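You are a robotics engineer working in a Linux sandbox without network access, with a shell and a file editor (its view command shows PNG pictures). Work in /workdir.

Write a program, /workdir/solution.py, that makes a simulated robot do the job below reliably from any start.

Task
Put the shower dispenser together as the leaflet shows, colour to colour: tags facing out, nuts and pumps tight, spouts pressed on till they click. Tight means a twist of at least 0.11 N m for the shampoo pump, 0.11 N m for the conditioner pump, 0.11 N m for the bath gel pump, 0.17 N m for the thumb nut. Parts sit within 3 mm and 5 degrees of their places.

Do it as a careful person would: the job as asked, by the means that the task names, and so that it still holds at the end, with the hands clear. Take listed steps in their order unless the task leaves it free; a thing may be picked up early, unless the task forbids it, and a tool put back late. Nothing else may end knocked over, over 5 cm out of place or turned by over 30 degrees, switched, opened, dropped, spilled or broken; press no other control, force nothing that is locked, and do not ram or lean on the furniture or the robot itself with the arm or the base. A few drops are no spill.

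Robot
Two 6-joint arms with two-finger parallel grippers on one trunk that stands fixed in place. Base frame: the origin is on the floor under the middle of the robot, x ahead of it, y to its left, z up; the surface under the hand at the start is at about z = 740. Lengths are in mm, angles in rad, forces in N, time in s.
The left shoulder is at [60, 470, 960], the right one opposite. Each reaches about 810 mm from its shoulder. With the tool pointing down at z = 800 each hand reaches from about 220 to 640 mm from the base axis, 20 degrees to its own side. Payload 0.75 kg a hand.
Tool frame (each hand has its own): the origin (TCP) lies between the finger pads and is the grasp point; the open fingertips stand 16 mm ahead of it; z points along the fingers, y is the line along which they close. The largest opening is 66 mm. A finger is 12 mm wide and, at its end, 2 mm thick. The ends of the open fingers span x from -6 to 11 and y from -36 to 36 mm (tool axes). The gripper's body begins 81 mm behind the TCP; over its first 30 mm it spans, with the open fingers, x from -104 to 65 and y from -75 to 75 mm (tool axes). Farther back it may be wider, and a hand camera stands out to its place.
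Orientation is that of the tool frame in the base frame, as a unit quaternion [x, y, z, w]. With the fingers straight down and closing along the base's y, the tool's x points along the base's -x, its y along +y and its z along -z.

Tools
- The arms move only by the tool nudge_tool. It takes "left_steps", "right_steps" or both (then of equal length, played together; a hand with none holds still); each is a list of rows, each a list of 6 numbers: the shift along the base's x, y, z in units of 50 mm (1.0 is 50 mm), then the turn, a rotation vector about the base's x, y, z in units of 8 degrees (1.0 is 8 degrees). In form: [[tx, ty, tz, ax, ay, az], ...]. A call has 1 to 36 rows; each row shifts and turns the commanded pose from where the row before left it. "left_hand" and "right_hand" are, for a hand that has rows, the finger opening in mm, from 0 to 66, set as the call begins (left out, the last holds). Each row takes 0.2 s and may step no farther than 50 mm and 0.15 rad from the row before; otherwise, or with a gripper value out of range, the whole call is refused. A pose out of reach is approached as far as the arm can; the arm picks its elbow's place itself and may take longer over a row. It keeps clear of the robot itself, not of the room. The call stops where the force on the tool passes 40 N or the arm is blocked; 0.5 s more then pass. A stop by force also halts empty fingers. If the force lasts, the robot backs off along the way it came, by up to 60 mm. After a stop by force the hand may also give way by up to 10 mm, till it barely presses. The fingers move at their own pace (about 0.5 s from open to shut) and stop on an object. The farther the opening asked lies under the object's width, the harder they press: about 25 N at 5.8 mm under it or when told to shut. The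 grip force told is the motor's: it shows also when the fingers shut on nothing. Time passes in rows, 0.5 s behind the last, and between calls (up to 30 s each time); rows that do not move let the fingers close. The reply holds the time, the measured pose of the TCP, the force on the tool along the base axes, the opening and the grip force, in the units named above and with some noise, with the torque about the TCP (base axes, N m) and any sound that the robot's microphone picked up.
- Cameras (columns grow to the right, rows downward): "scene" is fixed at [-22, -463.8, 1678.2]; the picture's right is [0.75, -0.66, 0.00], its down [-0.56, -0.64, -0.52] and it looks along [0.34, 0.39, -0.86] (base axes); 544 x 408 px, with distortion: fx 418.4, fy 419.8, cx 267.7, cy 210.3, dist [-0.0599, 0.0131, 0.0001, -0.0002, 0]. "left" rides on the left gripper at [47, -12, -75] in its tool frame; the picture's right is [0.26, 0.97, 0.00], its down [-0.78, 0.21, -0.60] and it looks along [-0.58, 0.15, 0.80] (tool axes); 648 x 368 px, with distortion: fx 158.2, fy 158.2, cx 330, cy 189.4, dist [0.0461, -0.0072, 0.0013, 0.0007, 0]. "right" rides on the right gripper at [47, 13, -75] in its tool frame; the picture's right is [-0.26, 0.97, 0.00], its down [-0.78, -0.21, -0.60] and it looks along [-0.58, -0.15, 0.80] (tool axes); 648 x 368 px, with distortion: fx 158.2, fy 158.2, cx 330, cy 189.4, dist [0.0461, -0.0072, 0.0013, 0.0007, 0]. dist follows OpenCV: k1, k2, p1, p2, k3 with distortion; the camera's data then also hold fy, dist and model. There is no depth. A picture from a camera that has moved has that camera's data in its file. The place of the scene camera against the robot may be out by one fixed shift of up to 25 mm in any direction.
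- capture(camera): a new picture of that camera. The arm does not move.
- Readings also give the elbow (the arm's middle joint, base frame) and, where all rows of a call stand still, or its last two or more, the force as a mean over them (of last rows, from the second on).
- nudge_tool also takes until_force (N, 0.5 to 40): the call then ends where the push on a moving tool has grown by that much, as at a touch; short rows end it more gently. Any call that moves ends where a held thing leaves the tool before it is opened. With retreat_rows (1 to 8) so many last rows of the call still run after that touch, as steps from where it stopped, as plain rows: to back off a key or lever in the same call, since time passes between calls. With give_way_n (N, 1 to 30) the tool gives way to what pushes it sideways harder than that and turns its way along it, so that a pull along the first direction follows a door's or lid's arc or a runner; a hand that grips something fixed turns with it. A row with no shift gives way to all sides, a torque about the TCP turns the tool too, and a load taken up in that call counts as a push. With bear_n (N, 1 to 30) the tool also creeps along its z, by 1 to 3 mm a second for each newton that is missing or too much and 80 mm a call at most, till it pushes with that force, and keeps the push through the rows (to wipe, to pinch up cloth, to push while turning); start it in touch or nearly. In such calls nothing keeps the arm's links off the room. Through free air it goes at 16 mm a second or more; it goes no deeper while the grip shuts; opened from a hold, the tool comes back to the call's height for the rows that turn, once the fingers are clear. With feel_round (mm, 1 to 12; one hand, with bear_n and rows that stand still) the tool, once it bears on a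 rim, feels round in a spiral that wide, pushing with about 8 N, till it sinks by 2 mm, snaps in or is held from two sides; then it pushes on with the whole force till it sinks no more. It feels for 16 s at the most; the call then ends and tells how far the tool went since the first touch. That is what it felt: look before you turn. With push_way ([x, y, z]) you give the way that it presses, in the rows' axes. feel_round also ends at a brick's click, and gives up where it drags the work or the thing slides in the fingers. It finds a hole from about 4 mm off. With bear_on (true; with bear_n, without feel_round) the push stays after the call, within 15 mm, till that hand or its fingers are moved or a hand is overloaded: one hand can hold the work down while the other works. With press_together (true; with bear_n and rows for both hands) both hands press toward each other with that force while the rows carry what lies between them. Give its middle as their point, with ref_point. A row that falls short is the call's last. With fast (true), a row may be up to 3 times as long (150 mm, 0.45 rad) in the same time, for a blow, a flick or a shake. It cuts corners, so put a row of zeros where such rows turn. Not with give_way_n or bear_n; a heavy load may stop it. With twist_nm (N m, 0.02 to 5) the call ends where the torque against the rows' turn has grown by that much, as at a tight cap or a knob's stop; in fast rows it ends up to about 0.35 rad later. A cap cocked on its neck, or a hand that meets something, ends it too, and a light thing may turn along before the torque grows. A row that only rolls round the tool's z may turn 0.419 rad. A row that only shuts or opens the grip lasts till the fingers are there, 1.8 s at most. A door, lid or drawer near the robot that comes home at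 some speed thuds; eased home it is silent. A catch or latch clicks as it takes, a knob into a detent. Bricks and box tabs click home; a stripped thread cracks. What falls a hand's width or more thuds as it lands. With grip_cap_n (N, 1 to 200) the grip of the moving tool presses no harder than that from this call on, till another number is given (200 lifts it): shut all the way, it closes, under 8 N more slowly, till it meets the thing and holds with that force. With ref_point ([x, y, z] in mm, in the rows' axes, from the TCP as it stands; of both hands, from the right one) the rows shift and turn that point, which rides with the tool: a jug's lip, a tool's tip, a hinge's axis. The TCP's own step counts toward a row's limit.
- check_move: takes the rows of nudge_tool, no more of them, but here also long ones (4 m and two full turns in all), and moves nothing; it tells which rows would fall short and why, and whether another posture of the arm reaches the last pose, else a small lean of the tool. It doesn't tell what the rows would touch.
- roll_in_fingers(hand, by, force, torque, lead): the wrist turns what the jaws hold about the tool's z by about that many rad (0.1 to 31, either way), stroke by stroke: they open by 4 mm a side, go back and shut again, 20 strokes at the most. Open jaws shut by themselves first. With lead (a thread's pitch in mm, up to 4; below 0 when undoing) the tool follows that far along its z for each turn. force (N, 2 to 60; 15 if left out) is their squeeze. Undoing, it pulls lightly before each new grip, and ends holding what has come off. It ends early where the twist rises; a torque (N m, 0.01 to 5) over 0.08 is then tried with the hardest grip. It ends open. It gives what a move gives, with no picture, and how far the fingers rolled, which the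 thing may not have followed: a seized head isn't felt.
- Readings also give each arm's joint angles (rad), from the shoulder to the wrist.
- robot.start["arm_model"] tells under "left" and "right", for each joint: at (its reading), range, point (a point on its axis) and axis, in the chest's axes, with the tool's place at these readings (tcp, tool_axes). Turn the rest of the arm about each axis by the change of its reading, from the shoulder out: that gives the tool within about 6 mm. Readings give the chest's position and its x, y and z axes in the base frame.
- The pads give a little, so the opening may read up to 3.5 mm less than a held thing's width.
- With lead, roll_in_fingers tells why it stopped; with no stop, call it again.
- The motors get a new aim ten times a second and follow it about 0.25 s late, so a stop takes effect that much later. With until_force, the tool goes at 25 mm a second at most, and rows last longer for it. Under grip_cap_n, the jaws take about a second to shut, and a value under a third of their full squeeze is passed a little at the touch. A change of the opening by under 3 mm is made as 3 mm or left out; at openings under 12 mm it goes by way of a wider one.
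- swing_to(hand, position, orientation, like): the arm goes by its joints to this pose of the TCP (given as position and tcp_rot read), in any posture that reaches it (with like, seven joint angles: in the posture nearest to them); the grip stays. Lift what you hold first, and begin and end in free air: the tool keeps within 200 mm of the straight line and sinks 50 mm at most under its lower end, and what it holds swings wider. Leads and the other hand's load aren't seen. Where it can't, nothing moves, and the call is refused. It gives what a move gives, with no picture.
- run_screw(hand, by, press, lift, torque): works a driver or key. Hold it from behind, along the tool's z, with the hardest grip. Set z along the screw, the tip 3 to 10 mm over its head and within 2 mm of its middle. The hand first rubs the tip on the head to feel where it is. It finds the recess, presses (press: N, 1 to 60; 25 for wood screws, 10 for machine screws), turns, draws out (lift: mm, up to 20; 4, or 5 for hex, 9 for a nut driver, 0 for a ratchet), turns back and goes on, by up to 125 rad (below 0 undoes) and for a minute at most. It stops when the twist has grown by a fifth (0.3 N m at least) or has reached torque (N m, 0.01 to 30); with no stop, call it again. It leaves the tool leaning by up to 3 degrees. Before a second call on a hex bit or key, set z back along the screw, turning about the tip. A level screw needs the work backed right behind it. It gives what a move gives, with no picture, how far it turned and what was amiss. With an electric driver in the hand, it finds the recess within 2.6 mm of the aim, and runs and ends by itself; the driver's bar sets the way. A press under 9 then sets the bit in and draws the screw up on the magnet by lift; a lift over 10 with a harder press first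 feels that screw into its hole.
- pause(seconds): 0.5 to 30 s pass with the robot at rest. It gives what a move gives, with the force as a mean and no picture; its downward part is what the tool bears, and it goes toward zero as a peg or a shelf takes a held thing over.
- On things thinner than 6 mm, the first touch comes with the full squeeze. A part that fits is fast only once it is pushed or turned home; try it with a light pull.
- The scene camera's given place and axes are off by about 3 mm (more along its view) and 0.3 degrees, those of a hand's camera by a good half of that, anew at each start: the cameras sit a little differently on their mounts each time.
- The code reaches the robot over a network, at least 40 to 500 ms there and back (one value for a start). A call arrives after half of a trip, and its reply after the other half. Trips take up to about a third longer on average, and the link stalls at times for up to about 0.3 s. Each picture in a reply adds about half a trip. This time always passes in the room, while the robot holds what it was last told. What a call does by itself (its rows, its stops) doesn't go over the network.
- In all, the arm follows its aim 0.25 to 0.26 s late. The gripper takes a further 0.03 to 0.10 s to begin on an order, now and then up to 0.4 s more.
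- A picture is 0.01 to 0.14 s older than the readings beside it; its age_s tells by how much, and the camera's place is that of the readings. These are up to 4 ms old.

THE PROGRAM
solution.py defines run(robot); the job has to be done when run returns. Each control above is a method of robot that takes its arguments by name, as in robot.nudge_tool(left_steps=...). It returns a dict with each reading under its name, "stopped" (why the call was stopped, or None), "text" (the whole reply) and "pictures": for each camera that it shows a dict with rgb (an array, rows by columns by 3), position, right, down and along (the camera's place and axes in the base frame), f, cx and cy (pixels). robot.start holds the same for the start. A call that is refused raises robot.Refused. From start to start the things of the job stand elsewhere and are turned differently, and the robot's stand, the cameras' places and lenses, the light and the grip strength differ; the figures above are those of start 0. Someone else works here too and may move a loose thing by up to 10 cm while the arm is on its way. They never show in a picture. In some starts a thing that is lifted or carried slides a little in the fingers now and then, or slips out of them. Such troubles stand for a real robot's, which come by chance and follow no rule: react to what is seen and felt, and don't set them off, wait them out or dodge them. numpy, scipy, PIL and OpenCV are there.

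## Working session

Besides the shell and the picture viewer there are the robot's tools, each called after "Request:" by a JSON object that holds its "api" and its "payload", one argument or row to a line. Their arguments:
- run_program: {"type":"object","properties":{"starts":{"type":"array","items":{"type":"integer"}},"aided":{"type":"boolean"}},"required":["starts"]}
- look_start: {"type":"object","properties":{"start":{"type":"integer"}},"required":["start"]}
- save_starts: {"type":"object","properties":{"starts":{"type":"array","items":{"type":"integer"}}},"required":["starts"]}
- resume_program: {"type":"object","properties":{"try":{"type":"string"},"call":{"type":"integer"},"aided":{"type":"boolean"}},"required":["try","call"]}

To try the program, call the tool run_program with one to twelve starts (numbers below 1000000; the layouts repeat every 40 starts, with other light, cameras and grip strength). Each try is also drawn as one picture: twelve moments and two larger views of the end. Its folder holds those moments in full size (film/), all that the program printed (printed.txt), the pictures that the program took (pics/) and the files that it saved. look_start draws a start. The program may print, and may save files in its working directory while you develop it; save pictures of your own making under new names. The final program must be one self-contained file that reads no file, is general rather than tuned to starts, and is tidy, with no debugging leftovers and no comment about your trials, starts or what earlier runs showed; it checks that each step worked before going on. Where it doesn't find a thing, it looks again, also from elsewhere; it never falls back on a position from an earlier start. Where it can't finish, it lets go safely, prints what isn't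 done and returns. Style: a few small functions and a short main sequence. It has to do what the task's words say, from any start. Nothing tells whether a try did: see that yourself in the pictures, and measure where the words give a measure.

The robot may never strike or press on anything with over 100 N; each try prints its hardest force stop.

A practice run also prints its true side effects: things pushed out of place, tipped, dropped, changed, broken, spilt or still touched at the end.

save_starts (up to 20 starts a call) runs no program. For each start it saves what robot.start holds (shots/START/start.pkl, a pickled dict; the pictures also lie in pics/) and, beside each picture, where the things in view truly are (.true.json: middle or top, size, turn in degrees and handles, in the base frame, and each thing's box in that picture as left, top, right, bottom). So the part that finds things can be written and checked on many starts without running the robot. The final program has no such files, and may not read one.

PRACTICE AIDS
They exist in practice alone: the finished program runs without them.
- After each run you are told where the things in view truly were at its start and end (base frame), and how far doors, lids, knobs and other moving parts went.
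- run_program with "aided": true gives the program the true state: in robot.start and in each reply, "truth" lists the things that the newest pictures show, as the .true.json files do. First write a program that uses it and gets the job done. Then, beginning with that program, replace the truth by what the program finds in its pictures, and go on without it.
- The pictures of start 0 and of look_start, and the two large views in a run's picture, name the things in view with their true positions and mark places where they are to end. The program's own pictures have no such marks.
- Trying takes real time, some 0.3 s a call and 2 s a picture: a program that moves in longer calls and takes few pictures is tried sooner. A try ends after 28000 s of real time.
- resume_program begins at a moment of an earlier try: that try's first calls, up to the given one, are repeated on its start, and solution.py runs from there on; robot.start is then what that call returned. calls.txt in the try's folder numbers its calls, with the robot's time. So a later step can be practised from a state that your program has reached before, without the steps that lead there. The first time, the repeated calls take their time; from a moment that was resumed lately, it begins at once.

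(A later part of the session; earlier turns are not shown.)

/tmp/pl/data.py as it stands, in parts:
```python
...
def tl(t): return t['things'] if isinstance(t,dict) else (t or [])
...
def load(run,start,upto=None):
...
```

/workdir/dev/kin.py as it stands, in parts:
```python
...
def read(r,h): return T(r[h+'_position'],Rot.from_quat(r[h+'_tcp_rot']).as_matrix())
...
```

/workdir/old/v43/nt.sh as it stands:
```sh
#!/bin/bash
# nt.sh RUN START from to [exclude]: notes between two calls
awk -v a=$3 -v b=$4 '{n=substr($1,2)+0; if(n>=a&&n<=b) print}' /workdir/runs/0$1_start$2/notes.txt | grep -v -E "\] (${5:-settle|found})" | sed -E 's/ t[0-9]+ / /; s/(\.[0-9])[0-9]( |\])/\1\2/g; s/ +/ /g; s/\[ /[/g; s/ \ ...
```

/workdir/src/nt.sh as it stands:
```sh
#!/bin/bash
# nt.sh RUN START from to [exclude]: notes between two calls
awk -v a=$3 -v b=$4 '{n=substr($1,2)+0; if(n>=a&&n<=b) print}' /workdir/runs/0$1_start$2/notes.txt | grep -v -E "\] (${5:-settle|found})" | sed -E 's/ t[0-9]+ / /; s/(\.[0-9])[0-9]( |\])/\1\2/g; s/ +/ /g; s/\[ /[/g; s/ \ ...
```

Request:
{"api": "run_program", "payload": {
  "starts": [131,132,133,134,135,136,137,138,139,140,194,198],
  "aided": true
}}

```text
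start 131: the program ran to its end; ended at 2161 s after 1037 calls; force stops 0; side effects: none; picture: runs/054_start131/film.png
truly, at the start (base frame, mm): dispenser holder middle [443.0, 100.0, 809.0], turned -90.0 degrees; shampoo refill middle [558.0, 410.0, 809.0], turned 127.0 degrees; shampoo tag middle [418.0, 477.0, 762.0], turned -91.0 degrees; conditioner refill middle [611.0, 200.0, 809.0], turned 1.0 degrees; conditioner tag middle [414.0, 321.0, 762.0], turned -91.0 degrees; bath gel refill middle [555.0, 310.0, 809.0], turned 138.0 degrees; bath gel tag middle [416.0, 399.0, 762.0], turned -91.0 degrees; lock plate middle [332.0, 361.0, 755.0], turned -96.0 degrees; shampoo pump middle [617.0, 5.0, 751.0], turned 139.0 degrees; shampoo spout middle [286.0, -48.0, 750.0], turned -5.0 degrees; conditioner pump middle [629.0, 130.0, 751.0], turned -17.0 degrees; conditioner spout middle [452.0, -330.0, 750.0], turned -171.0 degrees; bath gel pump middle [358.0, -189.0, 751.0], turned 121.0 degrees; bath gel spout middle [388.0, -316.0, 750.0], turned -49.0 degrees; thumb nut middle [319.0, -264.0, 746.0], turned -130.0 degrees; pump stand middle [538.0, -200.0, 800.0], turned -90.0 degrees
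truly, at the end (base frame, mm): dispenser holder middle [382.0, 46.0, 809.0], turned -78.0 degrees; shampoo refill middle [372.0, 120.0, 817.0], turned 11.0 degrees; shampoo tag middle [322.0, 110.0, 765.0], turned -78.0 degrees; conditioner refill middle [387.0, 47.0, 817.0], turned -79.0 degrees; conditioner tag middle [337.0, 37.0, 765.0], turned -78.0 degrees; bath gel refill middle [403.0, -26.0, 817.0], turned -170.0 degrees; bath gel tag middle [353.0, -37.0, 765.0], turned -78.0 degrees; lock plate middle [388.0, 47.0, 864.0], turned -78.0 degrees; shampoo pump middle [372.0, 120.0, 835.0], turned 117.0 degrees; shampoo spout middle [359.0, 117.0, 908.0], turned -77.0 degrees; conditioner pump middle [387.0, 47.0, 835.0], turned 152.0 degrees; conditioner spout middle [375.0, 44.0, 908.0], turned -79.0 degrees; bath gel pump middle [403.0, -26.0, 835.0], turned 99.0 degrees; bath gel spout middle [390.0, -29.0, 908.0], turned -79.0 degrees; thumb nut middle [360.0, 172.0, 873.0], turned 104.0 degrees; thumb nut middle [414.0, -78.0, 873.0], turned -53.0 degrees

start 132: the program ran to its end; ended at 1521 s after 790 calls; force stops 0; side effects: none; picture: runs/054_start132/film.png
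truly, at the start (base frame, mm): dispenser holder middle [444.0, 8.0, 809.0], turned 9.0 degrees; shampoo refill middle [546.0, 313.0, 809.0], turned -132.0 degrees; shampoo tag middle [378.0, 388.0, 762.0], turned -90.0 degrees; conditioner refill middle [515.0, 221.0, 809.0], turned -172.0 degrees; conditioner tag middle [378.0, 232.0, 762.0], turned -90.0 degrees; bath gel refill middle [463.0, 430.0, 809.0], turned -54.0 degrees; bath gel tag middle [378.0, 310.0, 762.0], turned -90.0 degrees; lock plate middle [273.0, 270.0, 755.0], turned -90.0 degrees; shampoo pump middle [243.0, -403.0, 751.0], turned 148.0 degrees; shampoo spout middle [584.0, -325.0, 750.0], turned 18.0 degrees; conditioner pump middle [263.0, -214.0, 751.0], turned 111.0 degrees; conditioner spout middle [293.0, -147.0, 750.0], turned -146.0 degrees; bath gel pump middle [570.0, -106.0, 751.0], turned -68.0 degrees; bath gel spout middle [412.0, -293.0, 750.0], turned -18.0 degrees; thumb nut middle [360.0, -441.0, 746.0], turned -30.0 degrees; pump stand middle [488.0, -300.0, 800.0], turned -90.0 degrees
truly, at the end (base frame, mm): dispenser holder middle [413.0, 120.0, 809.0], turned 47.0 degrees; shampoo refill middle [357.0, 68.0, 817.0], turned 137.0 degrees; conditioner refill middle [410.0, 123.0, 817.0], turned -45.0 degrees; bath gel refill middle [461.0, 178.0, 817.0], turned -43.0 degrees; lock plate middle [409.0, 123.0, 864.0], turned 47.0 degrees; shampoo pump middle [357.0, 68.0, 835.0], turned -145.0 degrees; shampoo spout middle [367.0, 60.0, 908.0], turned 48.0 degrees; conditioner pump middle [410.0, 123.0, 835.0], turned 173.0 degrees; conditioner spout middle [419.0, 114.0, 908.0], turned 48.0 degrees; bath gel pump middle [461.0, 178.0, 835.0], turned -37.0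 degrees; bath gel spout middle [470.0, 168.0, 908.0], turned 45.0 degrees; thumb nut middle [497.0, 217.0, 873.0], turned -97.0 degrees; thumb nut middle [322.0, 30.0, 873.0], turned 129.0 degrees; tag stand middle [376.0, 310.0, 747.0], turned -90.0 degrees; plate rest middle [273.0, 270.0, 746.0], turned -90.0 degrees; pump stand middle [488.0, -300.0, 800.0], turned -90.0 degrees

start 133: the program ran to its end; ended at 1888 s after 956 calls; force stops 4, the hardest at 41 N; side effects: none; picture: runs/054_start133/film.png
truly, at the start (base frame, mm): dispenser holder middle [517.0, 114.0, 809.0], turned 176.0 degrees; shampoo refill middle [566.0, 485.0, 809.0], turned 110.0 degrees; shampoo tag middle [408.0, 495.0, 762.0], turned -89.0 degrees; conditioner refill middle [506.0, 323.0, 809.0], turned -115.0 degrees; conditioner tag middle [410.0, 339.0, 762.0], turned -89.0 degrees; bath gel refill middle [429.0, 575.0, 809.0], turned 153.0 degrees; bath gel tag middle [409.0, 417.0, 762.0], turned -89.0 degrees; lock plate middle [318.0, 329.0, 755.0], turned -92.0 degrees; shampoo pump middle [621.0, -238.0, 751.0], turned 23.0 degrees; shampoo spout middle [317.0, 54.0, 750.0], turned -165.0 degrees; conditioner pump middle [325.0, -61.0, 751.0], turned -4.0 degrees; conditioner spout middle [436.0, -143.0, 750.0], turned 74.0 degrees; bath gel pump middle [568.0, -64.0, 751.0], turned 17.0 degrees; bath gel spout middle [501.0, -86.0, 750.0], turned -175.0 degrees; thumb nut middle [609.0, -95.0, 746.0], turned -128.0 degrees; thumb nut middle [404.0, -39.0, 746.0], turned -107.0 degrees
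truly, at the end (base frame, mm): dispenser holder middle [433.0, 106.0, 809.0], turned -179.0 degrees; shampoo refill middle [507.0, 102.0, 817.0], turned -90.0 degrees; shampoo tag middle [508.0, 153.0, 765.0], turned -179.0 degrees; conditioner refill middle [433.0, 101.0, 817.0], turned -90.0 degrees; conditioner tag middle [432.0, 152.0, 765.0], turned -179.0 degrees; bath gel refill middle [358.0, 100.0, 817.0], turned 179.0 degrees; bath gel tag middle [357.0, 150.0, 765.0], turned -179.0 degrees; lock plate middle [433.0, 100.0, 864.0], turned 1.0 degrees; shampoo pump middle [507.0, 102.0, 835.0], turned 160.0 degrees; shampoo spout middle [507.0, 115.0, 908.0], turned -179.0 degrees; conditioner pump middle [433.0, 101.0, 835.0], turned -171.0 degrees; conditioner spout middle [434.0, 114.0, 908.0], turned 178.0 degrees; bath gel pump middle [358.0, 100.0, 835.0], turned 160.0 degrees; bath gel spout middle [357.0, 113.0, 908.0], turned -176.0 degrees; thumb nut middle [305.0, 99.0, 873.0], turned -138.0 degrees; thumb nut middle [561.0, 103.0, 873.0], turned -178.0 degrees

start 134: the program ran to its end; ended at 1440 s after 738 calls; force stops 0; side effects: none; picture: runs/054_start134/film.png
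truly, at the start (base frame, mm): dispenser holder middle [389.0, 65.0, 809.0], turned -97.0 degrees; shampoo refill middle [532.0, 228.0, 809.0], turned 62.0 degrees; shampoo tag middle [438.0, 453.0, 762.0], turned -98.0 degrees; conditioner refill middle [526.0, -15.0, 809.0], turned -140.0 degrees; conditioner tag middle [418.0, 298.0, 762.0], turned -98.0 degrees; bath gel refill middle [546.0, 361.0, 809.0], turned -71.0 degrees; bath gel tag middle [428.0, 376.0, 762.0], turned -98.0 degrees; lock plate middle [312.0, 379.0, 755.0], turned -108.0 degrees; shampoo pump middle [485.0, -325.0, 755.0], turned 163.0 degrees; shampoo spout middle [566.0, -115.0, 750.0], turned 106.0 degrees; conditioner pump middle [453.0, -170.0, 751.0], turned -55.0 degrees; conditioner spout middle [400.0, -370.0, 750.0], turned 41.0 degrees; bath gel pump middle [417.0, -297.0, 753.0], turned -74.0 degrees; bath gel spout middle [235.0, 34.0, 750.0], turned 99.0 degrees; thumb nut middle [254.0, -187.0, 746.0], turned 69.0 degrees; thumb nut middle [587.0, -260.0, 746.0], turned -41.0 degrees
truly, at the end (base frame, mm): dispenser holder middle [387.0, 67.0, 809.0], turned -97.0 degrees; shampoo refill middle [401.0, 140.0, 817.0], turned -9.0 degrees; shampoo tag middle [350.0, 147.0, 765.0], turned -97.0 degrees; conditioner refill middle [392.0, 66.0, 817.0], turned -99.0 degrees; conditioner tag middle [341.0, 72.0, 765.0], turned -97.0 degrees; bath gel refill middle [383.0, -8.0, 817.0], turned -8.0 degrees; bath gel tag middle [331.0, -2.0, 765.0], turned -98.0 degrees; lock plate middle [391.0, 65.0, 864.0], turned -97.0 degrees; shampoo pump middle [401.0, 140.0, 835.0], turned 90.0 degrees; shampoo spout middle [388.0, 142.0, 908.0], turned -99.0 degrees; conditioner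 pump middle [392.0, 66.0, 835.0], turned 80.0 degrees; conditioner spout middle [379.0, 67.0, 908.0], turned -96.0 degrees; bath gel pump middle [383.0, -8.0, 835.0], turned 69.0 degrees; bath gel spout middle [370.0, -7.0, 908.0], turned -97.0 degrees; thumb nut middle [376.0, -61.0, 873.0], turned 55.0 degrees; thumb nut middle [408.0, 193.0, 873.0], turned 110.0 degrees

start 135: the program ran to its end; ended at 1595 s after 765 calls; force stops 0; side effects: none; picture: runs/054_start135/film.png
truly, at the start (base frame, mm): dispenser holder middle [403.0, 133.0, 809.0], turned -89.0 degrees; shampoo refill middle [531.0, 224.0, 809.0], turned -52.0 degrees; shampoo tag middle [391.0, 537.0, 762.0], turned -78.0 degrees; conditioner refill middle [528.0, 486.0, 809.0], turned -178.0 degrees; conditioner tag middle [424.0, 385.0, 762.0], turned -78.0 degrees; bath gel refill middle [607.0, 506.0, 809.0], turned 39.0 degrees; bath gel tag middle [408.0, 461.0, 762.0], turned -78.0 degrees; lock plate middle [269.0, 316.0, 755.0], turned -86.0 degrees; shampoo pump middle [452.0, -274.0, 753.0], turned -10.0 degrees; shampoo spout middle [287.0, -304.0, 750.0], turned 58.0 degrees; conditioner pump middle [458.0, -123.0, 753.0], turned -119.0 degrees; conditioner spout middle [323.0, -122.0, 750.0], turned 170.0 degrees; bath gel pump middle [565.0, 45.0, 751.0], turned -10.0 degrees; bath gel spout middle [258.0, -77.0, 750.0], turned -13.0 degrees; thumb nut middle [571.0, -219.0, 746.0], turned -80.0 degrees; thumb nut middle [495.0, 7.0, 746.0], turned 75.0 degrees
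truly, at the end (base frame, mm): dispenser holder middle [390.0, 189.0, 809.0], turned -95.0 degrees; shampoo refill middle [402.0, 264.0, 817.0], turned -96.0 degrees; shampoo tag middle [351.0, 268.0, 765.0], turned -95.0 degrees; conditioner refill middle [395.0, 189.0, 817.0], turned 84.0 degrees; conditioner tag middle [344.0, 194.0, 765.0], turned -95.0 degrees; bath gel refill middle [389.0, 114.0, 817.0], turned -96.0 degrees; bath gel tag middle [338.0, 119.0, 765.0], turned -96.0 degrees; lock plate middle [395.0, 189.0, 864.0], turned -95.0 degrees; shampoo pump middle [402.0, 264.0, 835.0], turned 81.0 degrees; shampoo spout middle [389.0, 265.0, 908.0], turned -94.0 degrees; conditioner pump middle [395.0, 189.0, 835.0], turned 92.0 degrees; conditioner spout middle [382.0, 190.0, 908.0], turned -95.0 degrees; bath gel pump middle [389.0, 114.0, 835.0], turned 179.0 degrees; bath gel spout middle [376.0, 115.0, 908.0], turned -94.0 degrees; thumb nut middle [407.0, 316.0, 873.0], turned 67.0 degrees; thumb nut middle [384.0, 61.0, 873.0], turned 85.0 degrees

start 136: the program ran to its end; ended at 1542 s after 821 calls; force stops 0; side effects: none; picture: runs/054_start136/film.png
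truly, at the start (base frame, mm): dispenser holder middle [544.0, 57.0, 809.0], turned -77.0 degrees; shampoo refill middle [539.0, 366.0, 809.0], turned 133.0 degrees; shampoo tag middle [402.0, 463.0, 762.0], turned -91.0 degrees; conditioner refill middle [589.0, 262.0, 809.0], turned 142.0 degrees; conditioner tag middle [398.0, 307.0, 762.0], turned -91.0 degrees; bath gel refill middle [604.0, 487.0, 809.0], turned 80.0 degrees; bath gel tag middle [400.0, 385.0, 762.0], turned -91.0 degrees; lock plate middle [323.0, 366.0, 755.0], turned -87.0 degrees; shampoo pump middle [534.0, -318.0, 755.0], turned 94.0 degrees; shampoo spout middle [399.0, -431.0, 750.0], turned -112.0 degrees; conditioner pump middle [280.0, -272.0, 756.0], turned -95.0 degrees; conditioner spout middle [353.0, -107.0, 750.0], turned -81.0 degrees; bath gel pump middle [266.0, -188.0, 749.0], turned 62.0 degrees; bath gel spout middle [407.0, 196.0, 750.0], turned 115.0 degrees; thumb nut middle [354.0, -32.0, 746.0], turned 38.0 degrees; thumb nut middle [383.0, -342.0, 746.0], turned -96.0 degrees
truly, at the end (base frame, mm): dispenser holder middle [472.0, 168.0, 809.0], turned -111.0 degrees; shampoo refill middle [504.0, 236.0, 817.0], turned -23.0 degrees; shampoo tag middle [456.0, 254.0, 765.0], turned -111.0 degrees; conditioner refill middle [477.0, 166.0, 817.0], turned 68.0 degrees; conditioner tag middle [429.0, 184.0, 765.0], turned -111.0 degrees; bath gel refill middle [451.0, 96.0, 817.0], turned -22.0 degrees; bath gel tag middle [403.0, 113.0, 765.0], turned -111.0 degrees; lock plate middle [477.0, 166.0, 864.0], turned -111.0 degrees; shampoo pump middle [504.0, 236.0, 835.0], turned 116.0 degrees; shampoo spout middle [491.0, 240.0, 908.0], turned -110.0 degrees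; conditioner pump middle [477.0, 166.0, 835.0], turned 2.0 degrees; conditioner spout middle [465.0, 171.0, 908.0], turned -111.0 degrees; bath gel pump middle [451.0, 96.0, 835.0], turned 178.0 degrees; bath gel spout middle [439.0, 100.0, 908.0], turned -110.0 degrees; thumb nut middle [432.0, 46.0, 873.0], turned 48.0 degrees; thumb nut middle [522.0, 286.0, 873.0], turned -59.0 degrees

start 137: the program ran to its end; ended at 1388 s after 684 calls; force stops 0; side effects: none; picture: runs/054_start137/film.png
truly, at the start (base frame, mm): dispenser holder middle [443.0, -100.0, 809.0], turned -90.0 degrees; shampoo refill middle [515.0, 171.0, 809.0], turned 31.0 degrees; shampoo tag middle [432.0, 331.0, 762.0], turned -90.0 degrees; conditioner refill middle [648.0, 389.0, 809.0], turned -25.0 degrees; conditioner tag middle [433.0, 175.0, 762.0], turned -90.0 degrees; bath gel refill middle [509.0, 260.0, 809.0], turned 139.0 degrees; bath gel tag middle [433.0, 253.0, 762.0], turned -90.0 degrees; lock plate middle [300.0, 132.0, 755.0], turned -92.0 degrees; shampoo pump middle [446.0, -504.0, 751.0], turned 89.0 degrees; shampoo spout middle [331.0, -136.0, 750.0], turned 111.0 degrees; conditioner pump middle [585.0, -50.0, 751.0], turned -38.0 degrees; conditioner spout middle [626.0, -252.0, 750.0], turned -160.0 degrees; bath gel pump middle [499.0, -323.0, 751.0], turned 168.0 degrees; bath gel spout middle [553.0, -160.0, 750.0], turned 98.0 degrees; thumb nut middle [305.0, -440.0, 746.0], turned 143.0 degrees; thumb nut middle [394.0, -331.0, 746.0], turned -39.0 degrees
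truly, at the end (base frame, mm): dispenser holder middle [397.0, -21.0, 809.0], turned -91.0 degrees; shampoo refill middle [403.0, 53.0, 817.0], turned -1.0 degrees; shampoo tag middle [354.0, 55.0, 765.0], turned -91.0 degrees; conditioner refill middle [403.0, -22.0, 817.0], turned -93.0 degrees; conditioner tag middle [352.0, -21.0, 765.0], turned -91.0 degrees; bath gel refill middle [401.0, -97.0, 817.0], turned 178.0 degrees; bath gel tag middle [350.0, -96.0, 765.0], turned -91.0 degrees; lock plate middle [403.0, -21.0, 864.0], turned 89.0 degrees; shampoo pump middle [403.0, 53.0, 835.0], turned 77.0 degrees; shampoo spout middle [390.0, 54.0, 908.0], turned -92.0 degrees; conditioner pump middle [403.0, -22.0, 835.0], turned 96.0 degrees; conditioner spout middle [390.0, -21.0, 908.0], turned -92.0 degrees; bath gel pump middle [401.0, -97.0, 835.0], turned 89.0 degrees; bath gel spout middle [388.0, -96.0, 908.0], turned -93.0 degrees; thumb nut middle [399.0, -149.0, 873.0], turned -136.0 degrees; thumb nut middle [405.0, 106.0, 873.0], turned 57.0 degrees

start 138: the program ran to its end; ended at 1483 s after 835 calls; force stops 0; side effects: none; picture: runs/054_start138/film.png
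truly, at the start (base frame, mm): dispenser holder middle [467.0, 97.0, 809.0], turned -81.0 degrees; shampoo refill middle [510.0, 404.0, 809.0], turned 139.0 degrees; shampoo tag middle [304.0, 519.0, 762.0], turned -89.0 degrees; conditioner refill middle [336.0, 249.0, 809.0], turned 91.0 degrees; conditioner tag middle [305.0, 363.0, 762.0], turned -89.0 degrees; bath gel refill middle [423.0, 459.0, 809.0], turned 49.0 degrees; bath gel tag middle [304.0, 441.0, 762.0], turned -89.0 degrees; lock plate middle [212.0, 308.0, 755.0], turned -93.0 degrees; shampoo pump middle [361.0, -325.0, 751.0], turned 104.0 degrees; shampoo spout middle [348.0, -107.0, 750.0], turned -154.0 degrees; conditioner pump middle [426.0, -165.0, 751.0], turned 166.0 degrees; conditioner spout middle [203.0, -192.0, 750.0], turned -117.0 degrees; bath gel pump middle [248.0, -2.0, 751.0], turned -174.0 degrees; bath gel spout middle [318.0, 54.0, 750.0], turned 11.0 degrees; thumb nut middle [288.0, 186.0, 746.0], turned -153.0 degrees; thumb nut middle [252.0, 81.0, 746.0], turned 153.0 degrees
truly, at the end (base frame, mm): dispenser holder middle [447.0, 226.0, 809.0], turned -81.0 degrees; shampoo refill middle [440.0, 301.0, 817.0], turned 99.0 degrees; shampoo tag middle [389.0, 294.0, 765.0], turned -80.0 degrees; conditioner refill middle [451.0, 227.0, 817.0], turned 9.0 degrees; conditioner tag middle [400.0, 219.0, 765.0], turned -81.0 degrees; bath gel refill middle [463.0, 154.0, 817.0], turned 9.0 degrees; bath gel tag middle [414.0, 145.0, 765.0], turned -81.0 degrees; lock plate middle [452.0, 228.0, 864.0], turned -81.0 degrees; shampoo pump middle [440.0, 301.0, 835.0], turned 105.0 degrees; shampoo spout middle [427.0, 298.0, 908.0], turned -79.0 degrees; conditioner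 pump middle [451.0, 227.0, 835.0], turned 93.0 degrees; conditioner spout middle [439.0, 225.0, 908.0], turned -80.0 degrees; bath gel pump middle [463.0, 154.0, 835.0], turned 80.0 degrees; bath gel spout middle [451.0, 151.0, 908.0], turned -79.0 degrees; thumb nut middle [473.0, 101.0, 873.0], turned -145.0 degrees; thumb nut middle [431.0, 354.0, 873.0], turned 101.0 degrees

start 139: the program ran to its end; ended at 1505 s after 856 calls; force stops 0; side effects: none; picture: runs/054_start139/film.png
truly, at the start (base frame, mm): dispenser holder middle [554.0, 25.0, 809.0], turned -85.0 degrees; shampoo refill middle [605.0, 329.0, 809.0], turned -140.0 degrees; shampoo tag middle [354.0, 369.0, 762.0], turned -93.0 degrees; conditioner refill middle [427.0, 145.0, 809.0], turned 73.0 degrees; conditioner tag middle [347.0, 213.0, 762.0], turned -93.0 degrees; bath gel refill middle [447.0, 225.0, 809.0], turned 21.0 degrees; bath gel tag middle [351.0, 291.0, 762.0], turned -93.0 degrees; lock plate middle [251.0, 206.0, 755.0], turned -82.0 degrees; shampoo pump middle [400.0, 50.0, 751.0], turned 134.0 degrees; shampoo spout middle [276.0, -118.0, 750.0], turned -82.0 degrees; conditioner pump middle [250.0, -308.0, 751.0], turned 141.0 degrees; conditioner spout middle [372.0, -454.0, 750.0], turned -88.0 degrees; bath gel pump middle [322.0, -61.0, 751.0], turned -95.0 degrees; bath gel spout middle [249.0, -210.0, 750.0], turned 54.0 degrees; thumb nut middle [367.0, -276.0, 746.0], turned 104.0 degrees; thumb nut middle [453.0, 11.0, 746.0], turned 89.0 degrees
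truly, at the end (base frame, mm): dispenser holder middle [493.0, 126.0, 809.0], turned -121.0 degrees; shampoo refill middle [537.0, 187.0, 817.0], turned 60.0 degrees; shampoo tag middle [493.0, 213.0, 765.0], turned -121.0 degrees; conditioner refill middle [497.0, 124.0, 817.0], turned -122.0 degrees; conditioner tag middle [454.0, 150.0, 765.0], turned -121.0 degrees; bath gel refill middle [458.0, 59.0, 817.0], turned 147.0 degrees; bath gel tag middle [415.0, 86.0, 765.0], turned -121.0 degrees; lock plate middle [498.0, 124.0, 864.0], turned 58.0 degrees; shampoo pump middle [537.0, 187.0, 835.0], turned 29.0 degrees; shampoo spout middle [526.0, 194.0, 908.0], turned -123.0 degrees; conditioner pump middle [497.0, 124.0, 835.0], turned 107.0 degrees; conditioner spout middle [486.0, 131.0, 908.0], turned -122.0 degrees; bath gel pump middle [458.0, 59.0, 835.0], turned 85.0 degrees; bath gel spout middle [447.0, 66.0, 908.0], turned -123.0 degrees; thumb nut middle [564.0, 233.0, 873.0], turned -131.0 degrees; thumb nut middle [431.0, 14.0, 873.0], turned 22.0 degrees

start 140: the program ran to its end; ended at 1406 s after 751 calls; force stops 0; side effects: none; picture: runs/054_start140/film.png
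truly, at the start (base frame, mm): dispenser holder middle [379.0, 42.0, 809.0], turned 30.0 degrees; shampoo refill middle [604.0, 451.0, 809.0], turned -63.0 degrees; shampoo tag middle [365.0, 386.0, 762.0], turned -91.0 degrees; conditioner refill middle [473.0, 446.0, 809.0], turned -89.0 degrees; conditioner tag middle [363.0, 230.0, 762.0], turned -91.0 degrees; bath gel refill middle [522.0, 211.0, 809.0], turned 63.0 degrees; bath gel tag middle [364.0, 308.0, 762.0], turned -91.0 degrees; lock plate middle [280.0, 369.0, 755.0], turned -84.0 degrees; shampoo pump middle [248.0, -189.0, 751.0], turned 36.0 degrees; shampoo spout middle [600.0, -382.0, 750.0], turned -166.0 degrees; conditioner pump middle [452.0, -102.0, 751.0], turned 103.0 degrees; conditioner spout middle [313.0, -152.0, 750.0], turned -81.0 degrees; bath gel pump middle [533.0, -106.0, 751.0], turned 164.0 degrees; bath gel spout middle [404.0, -433.0, 750.0], turned 122.0 degrees; thumb nut middle [334.0, -382.0, 746.0], turned 38.0 degrees; thumb nut middle [378.0, -247.0, 746.0], turned 70.0 degrees
truly, at the end (base frame, mm): dispenser holder middle [374.0, 43.0, 809.0], turned 29.0 degrees; shampoo refill middle [306.0, 11.0, 817.0], turned 117.0 degrees; shampoo tag middle [330.0, -34.0, 765.0], turned 29.0 degrees; conditioner refill middle [371.0, 47.0, 817.0], turned -61.0 degrees; conditioner tag middle [396.0, 2.0, 765.0], turned 29.0 degrees; bath gel refill middle [437.0, 83.0, 817.0], turned 117.0 degrees; bath gel tag middle [462.0, 38.0, 765.0], turned 29.0 degrees; lock plate middle [372.0, 47.0, 864.0], turned 29.0 degrees; shampoo pump middle [306.0, 11.0, 835.0], turned -146.0 degrees; shampoo spout middle [312.0, -1.0, 908.0], turned 30.0 degrees; conditioner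 pump middle [371.0, 47.0, 835.0], turned -130.0 degrees; conditioner spout middle [378.0, 36.0, 908.0], turned 33.0 degrees; bath gel pump middle [437.0, 83.0, 835.0], turned -140.0 degrees; bath gel spout middle [444.0, 72.0, 908.0], turned 32.0 degrees; thumb nut middle [484.0, 108.0, 873.0], turned -165.0 degrees; thumb nut middle [259.0, -15.0, 873.0], turned 21.0 degrees

start 194: the program ran to its end; ended at 1702 s after 911 calls; force stops 0; side effects: none; picture: runs/054_start194/film.png
truly, at the start (base frame, mm): dispenser holder middle [473.0, -78.0, 809.0], turned -165.0 degrees; shampoo refill middle [312.0, 391.0, 809.0], turned -126.0 degrees; shampoo tag middle [428.0, 320.0, 762.0], turned -91.0 degrees; conditioner refill middle [534.0, 151.0, 809.0], turned 84.0 degrees; conditioner tag middle [424.0, 164.0, 762.0], turned -91.0 degrees; bath gel refill middle [527.0, 280.0, 809.0], turned -78.0 degrees; bath gel tag middle [426.0, 242.0, 762.0], turned -91.0 degrees; lock plate middle [329.0, 200.0, 755.0], turned -91.0 degrees; shampoo pump middle [565.0, -466.0, 751.0], turned -41.0 degrees; shampoo spout middle [520.0, -220.0, 750.0], turned -33.0 degrees; conditioner pump middle [546.0, -366.0, 753.0], turned 122.0 degrees; conditioner spout middle [389.0, -430.0, 750.0], turned 51.0 degrees; bath gel pump middle [606.0, -271.0, 760.0], turned -73.0 degrees; bath gel spout middle [290.0, -351.0, 750.0], turned 22.0 degrees; thumb nut middle [381.0, -252.0, 746.0], turned -165.0 degrees; thumb nut middle [331.0, -233.0, 746.0], turned 132.0 degrees
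truly, at the end (base frame, mm): dispenser holder middle [419.0, -36.0, 809.0], turned -179.0 degrees; shampoo refill middle [494.0, -39.0, 817.0], turned 91.0 degrees; shampoo tag middle [493.0, 12.0, 765.0], turned -179.0 degrees; conditioner refill middle [419.0, -41.0, 817.0], turned 0.0 degrees; conditioner tag middle [418.0, 10.0, 765.0], turned -179.0 degrees; bath gel refill middle [344.0, -42.0, 817.0], turned 89.0 degrees; bath gel tag middle [343.0, 8.0, 765.0], turned -179.0 degrees; lock plate middle [420.0, -41.0, 864.0], turned -179.0 degrees; shampoo pump middle [494.0, -39.0, 835.0], turned -91.0 degrees; shampoo spout middle [493.0, -26.0, 908.0], turned -179.0 degrees; conditioner pump middle [419.0, -41.0, 835.0], turned 125.0 degrees; conditioner spout middle [419.0, -28.0, 908.0], turned 179.0 degrees; bath gel pump middle [344.0, -42.0, 835.0], turned 153.0 degrees; bath gel spout middle [344.0, -29.0, 908.0], turned -177.0 degrees; thumb nut middle [547.0, -38.0, 873.0], turned -38.0 degrees; thumb nut middle [291.0, -43.0, 873.0], turned 141.0 degrees

start 198: the program ran to its end; ended at 1721 s after 789 calls; force stops 0; side effects: none; picture: runs/054_start198/film.png
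truly, at the start (base frame, mm): dispenser holder middle [424.0, -6.0, 809.0], turned -92.0 degrees; shampoo refill middle [519.0, 240.0, 809.0], turned -46.0 degrees; shampoo tag middle [442.0, 372.0, 762.0], turned -93.0 degrees; conditioner refill middle [544.0, 138.0, 809.0], turned -33.0 degrees; conditioner tag middle [435.0, 216.0, 762.0], turned -93.0 degrees; bath gel refill middle [700.0, 462.0, 809.0], turned -113.0 degrees; bath gel tag middle [438.0, 294.0, 762.0], turned -93.0 degrees; lock plate middle [311.0, 236.0, 755.0], turned -93.0 degrees; shampoo pump middle [297.0, -89.0, 754.0], turned -74.0 degrees; shampoo spout middle [526.0, -8.0, 750.0], turned 14.0 degrees; conditioner pump middle [609.0, -360.0, 751.0], turned -43.0 degrees; conditioner spout middle [333.0, -234.0, 750.0], turned -42.0 degrees; bath gel pump middle [510.0, -191.0, 753.0], turned -86.0 degrees; bath gel spout middle [599.0, -89.0, 750.0], turned 30.0 degrees; thumb nut middle [289.0, -120.0, 746.0], turned 129.0 degrees; thumb nut middle [438.0, -349.0, 746.0], turned -98.0 degrees
truly, at the end (base frame, mm): dispenser holder middle [405.0, -19.0, 809.0], turned -67.0 degrees; shampoo refill middle [381.0, 52.0, 817.0], turned -67.0 degrees; shampoo tag middle [334.0, 32.0, 765.0], turned -67.0 degrees; conditioner refill middle [410.0, -17.0, 817.0], turned -68.0 degrees; conditioner tag middle [364.0, -37.0, 765.0], turned -67.0 degrees; bath gel refill middle [439.0, -85.0, 817.0], turned -157.0 degrees; bath gel tag middle [392.0, -106.0, 765.0], turned -67.0 degrees; lock plate middle [410.0, -17.0, 864.0], turned 113.0 degrees; shampoo pump middle [381.0, 52.0, 835.0], turned 133.0 degrees; shampoo spout middle [369.0, 47.0, 908.0], turned -68.0 degrees;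 conditioner pump middle [410.0, -17.0, 835.0], turned 115.0 degrees; conditioner spout middle [398.0, -22.0, 908.0], turned -65.0 degrees; bath gel pump middle [439.0, -85.0, 835.0], turned -159.0 degrees; bath gel spout middle [427.0, -90.0, 908.0], turned -67.0 degrees; thumb nut middle [360.0, 101.0, 873.0], turned -47.0 degrees; thumb nut middle [460.0, -134.0, 873.0], turned -154.0 degrees
```

```bash
cd /workdir/src; python3 sm.py 054 | cut -c1-150
```

```text
#131/11 t2161 n1038 stirs 20 H(-61,-54;12)
     holder: [84 t170 p28] the fingers did not shut as they should
     holder: [92 t206 p29] the fingers did not shut as they should
     conditioner pump: [585 t1135 p103]  in row 29 (left hand): the held thing left the tool
     conditioner pump: [751 t1572 p165] the conditioner pump does not sit right
     shampoo pump: [857 t1794 p180] the fingers did not shut as they should
#132/12 t1521 n791 stirs 16 H(-31,112;38)
#133/13 t1888 n957 stirs 16 cspout(-1,0,0;-3,0) bspout(1,-0,0;3,0) H(-84,-8;5)
     thumb nut: [283 t478 p71]  in row 25 (left hand): the held thing left the tool
     thumb nut: [473 t867 p88] the fingers did not shut as they should
     thumb nut: [481 t878 p89]  in row 3 (right hand): the force on the tool passed its limit at 40 N (the readings are from after the stop)
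     shampoo pump: [592 t1096 p101] the shampoo pump does not go in
     bath gel pump: [740 t1425 p117]  in row 2 (right hand): the force on the tool passed its limit at 41 N (the readings are from after the stop)
     bath gel pump: [750 t1457 p118]  in row 2 (right hand): the force on the tool passed its limit at 41 N (the readings are from after the stop)
     bath gel spout: [883 t1748 p137]  in row 1 (right hand): the force on the tool passed its limit at 40 N (the readings are from after the stop)
#134/14 t1440 n739 stirs 8
#135/15 t1595 n766 stirs 10 H(-13,56;-6)
     conditioner spout: [714 t1496 p125] the conditioner spout does not click
#136/16 t1541 n822 stirs 9 H(-72,111;-34)
     bath gel tag: [134 t268 p39] the bath gel tag does not sit right
     thumb nut: [474 t846 p101]  in row 7 (left hand): the held thing left the tool
#137/17 t1387 n685 stirs 13 H(-46,79;-1)
#138/18 t1483 n836 stirs 30 ctag(-0,-1,0;0,6) H(-20,129;0)
     shampoo spout: [686 t1165 p119] the shampoo spout does not click
     shampoo spout: [706 t1216 p120] the shampoo spout does not go in
     shampoo spout: [735 t1296 p123] the shampoo spout does not go in
#139/19 t1505 n857 stirs 9 H(-61,101;-36)
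     bath gel spout: [818 t1434 p134] the right arm finds no clear way
#140/20 t1406 n752 stirs 18 cspout(0,-0,0;4,0) bspout(0,-1,0;3,0) H(-5,1;-1)
     conditioner spout: [697 t1308 p121] the conditioner spout does not go in
#194/34 t1702 n912 stirs 12 H(-54,42;-14)
     thumb nut: [307 t515 p74] the holder is not where it was
     conditioner pump: [634 t1146 p106]  in row 4 (right hand): the held thing left the tool
#198/38 t1721 n790 stirs 14 H(-19,-13;25)
     holder: [70 t191 p27]  in row 12 (right hand): the arm was blocked
     holder: [74 t203 p28] the holder is not where it was
     thumb nut: [382 t829 p81]  in row 5 (right hand): the held thing left the tool
     bath gel pump: [629 t1353 p116] the bath gel pump is not between the fingers
     bath gel spout: [718 t1562 p128] the right arm finds no clear way
```

```bash
cd /workdir/src; cat > t_tt.py <<'E'
from data import *
import glob,sys,re
for d in sorted(sum((glob.glob(f'/workdir/runs/0{r}_start*/log.pkl') for r in sys.argv[1:]),[])):
    run,s=d.split('/')[-2].split('_start');L=notes.load(run,s);N=open(d.replace('log.pkl','notes.txt')).read().split('\n');pl={};part=''
    for l in N:
        if '=====' in l: part=l.split('===== ')[1].split(' real')[0]
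        if 'placed' in l and 'tag' in part: pl[part]=int(l[1:].split()[0])
    for name,n0 in pl.items():
        seq=[]
        for l in L[n0-4:]:
            for t in tl(l['r'].get('truth')):
                if t['name']==name and (not seq or seq[-1][1]!=t['tilt']): seq.append((l['n']-n0,t['tilt']))
        if any(t>2 for n,t in seq if n>=0) or seq[-1][1]>2: print(run,s,name,n0,seq[:9],seq[-1])
E
python3 t_tt.py 45 46 50 53 54; ./nt.sh 54 138 100 200 "settle|learn|edges|pull|found" | grep -A16 "= conditioner tag"
```

```text
045 102 bath gel tag 106 [(-4, 1), (-3, 0), (514, 6)] (514, 6)
045 106 bath gel tag 93 [(-4, 1), (-1, 0), (87, 6)] (87, 6)
045 106 conditioner tag 118 [(-4, 0), (62, 7), (127, 6)] (127, 6)
045 107 bath gel tag 148 [(-4, 1), (-3, 0), (218, 5), (223, 0), (491, 2), (494, 0)] (494, 0)
046 110 bath gel tag 202 [(-4, 0), (491, 4), (529, 3), (530, 0)] (530, 0)
046 114 bath gel tag 245 [(-4, 12), (-1, 47)] (-1, 47)
046 147 bath gel tag 151 [(-4, 1), (-1, 0), (242, 5), (243, 6), (247, 0), (431, 1), (432, 0), (433, 2), (434, 0)] (512, 0)
046 147 conditioner tag 184 [(-4, 1), (-3, 0), (209, 5), (210, 0), (398, 1), (399, 0), (400, 2), (401, 0), (403, 3)] (479, 0)
046 147 shampoo tag 210 [(-4, 0), (372, 1), (373, 0), (374, 2), (375, 0), (377, 3), (378, 4), (379, 3), (382, 0)] (453, 0)
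050 124 bath gel tag 79 [(-4, 0), (563, 2), (564, 1), (566, 5), (581, 4), (591, 0)] (591, 0)
050 151 bath gel tag 143 [(-4, 0), (475, 3), (476, 2), (478, 0)] (478, 0)
050 151 conditioner tag 171 [(-4, 4), (-1, 0), (447, 3), (448, 2), (450, 0)] (450, 0)
050 151 shampoo tag 198 [(-4, 0), (-3, 1), (-2, 0), (420, 3), (421, 2), (423, 0)] (423, 0)
050 154 shampoo tag 309 [(-4, 7), (-1, 18), (393, 17), (711, 16)] (711, 16)
050 158 bath gel tag 220 [(-4, 5), (-1, 18), (23, 17), (472, 16)] (472, 16)
053 125 bath gel tag 79 [(-4, 0), (1380, 3), (1381, 2), (1383, 0)] (1383, 0)
053 125 conditioner tag 162 [(-4, 2), (-2, 1), (-1, 0), (271, 6), (1297, 4), (1298, 5), (1300, 6)] (1300, 6)
053 126 bath gel tag 210 [(-4, 10), (-1, 6), (341, 16), (342, 17), (343, 18), (344, 17), (346, 14), (347, 13), (348, 0)] (348, 0)
053 126 conditioner tag 238 [(-4, 1), (-1, 0), (300, 1), (301, 0), (313, 22), (315, 23), (316, 22), (318, 18), (320, 0)] (320, 0)
053 129 shampoo tag 264 [(-4, 179), (-1, 180), (615, 179), (616, 180), (619, 178), (622, 180)] (622, 180)
053 129 conditioner tag 297 [(-4, 0), (582, 1), (583, 0), (586, 3), (587, 2), (589, 0)] (589, 0)
053 129 bath gel tag 333 [(-4, 0), (574, 4), (576, 0)] (576, 0)
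054 138 conditioner tag 129 [(-4, 0), (382, 1), (384, 6)] (384, 6)
054 139 shampoo tag 215 [(-4, 1), (-3, 0), (409, 1), (412, 5), (479, 4), (481, 1), (484, 0)] (484, 0)
054 198 shampoo tag 180 [(-4, 1), (-1, 0), (255, 5), (258, 6), (434, 0)] (434, 0)
[103 p33] ===== conditioner tag real 276
[105 p34] locate conditioner tag 1.0 58 [1.7 -1.8 -0.2 -0.1 0. 2.0] TRUE [1.5 -3.4 -0.3] yaw 1 tilt 0
[105 p34] ink -1 0.16
[105 p34] chose conditioner tag left 4.2 50 [401.8 219.1 748.] 8.0 0
[107 p35] locate conditioner tag 0.7 51 [3.0 0.8 -0.2 -0.0 0.2 0.4] TRUE [1.7 -6.6 -0.1] yaw 0 tilt 0
[111 p35] grasp 50 48.8 33.4 [1.1 0.6 0.8 -0.0 0.3 -0.1]
[113 p36] in hand conditioner tag [-1.7 -0.0 -0.0 0.0 0.2 0.3]
[115 p37] in hand conditioner tag [-0.2 -0.1 0. 0.1 0.2 -0.0]
[115 p37] hover TRUE [0.8 -0.4 -0.3] yaw 0 tilt 0
[126 p37] sink [1.3 -0.8 0.3 -0.2 -0.4 0.0]
[127 p38] in hand conditioner tag [0.0 0.0 -0.0 0.0 0.0 -0.1]
[127 p38] passed 0.3 TRUE [1.1 -0.6 -0.3] yaw 1 tilt 0
[129 p38] placed TRUE [0.2 0.4 0.] yaw 1 tilt 0
[130 p39] seat conditioner tag 0.5 89 0.3 False
[132 p40] seat conditioner tag 1.0 41 -0.5 True
[132 p40] ===== shampoo tag real 320
[134 p41] locate shampoo tag 1.0 59 [-0.4 -1.3 -0.1 0.0 -0.0 1.7] TRUE [-0.9 -4.5 -0.2] yaw -0 tilt 0
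```

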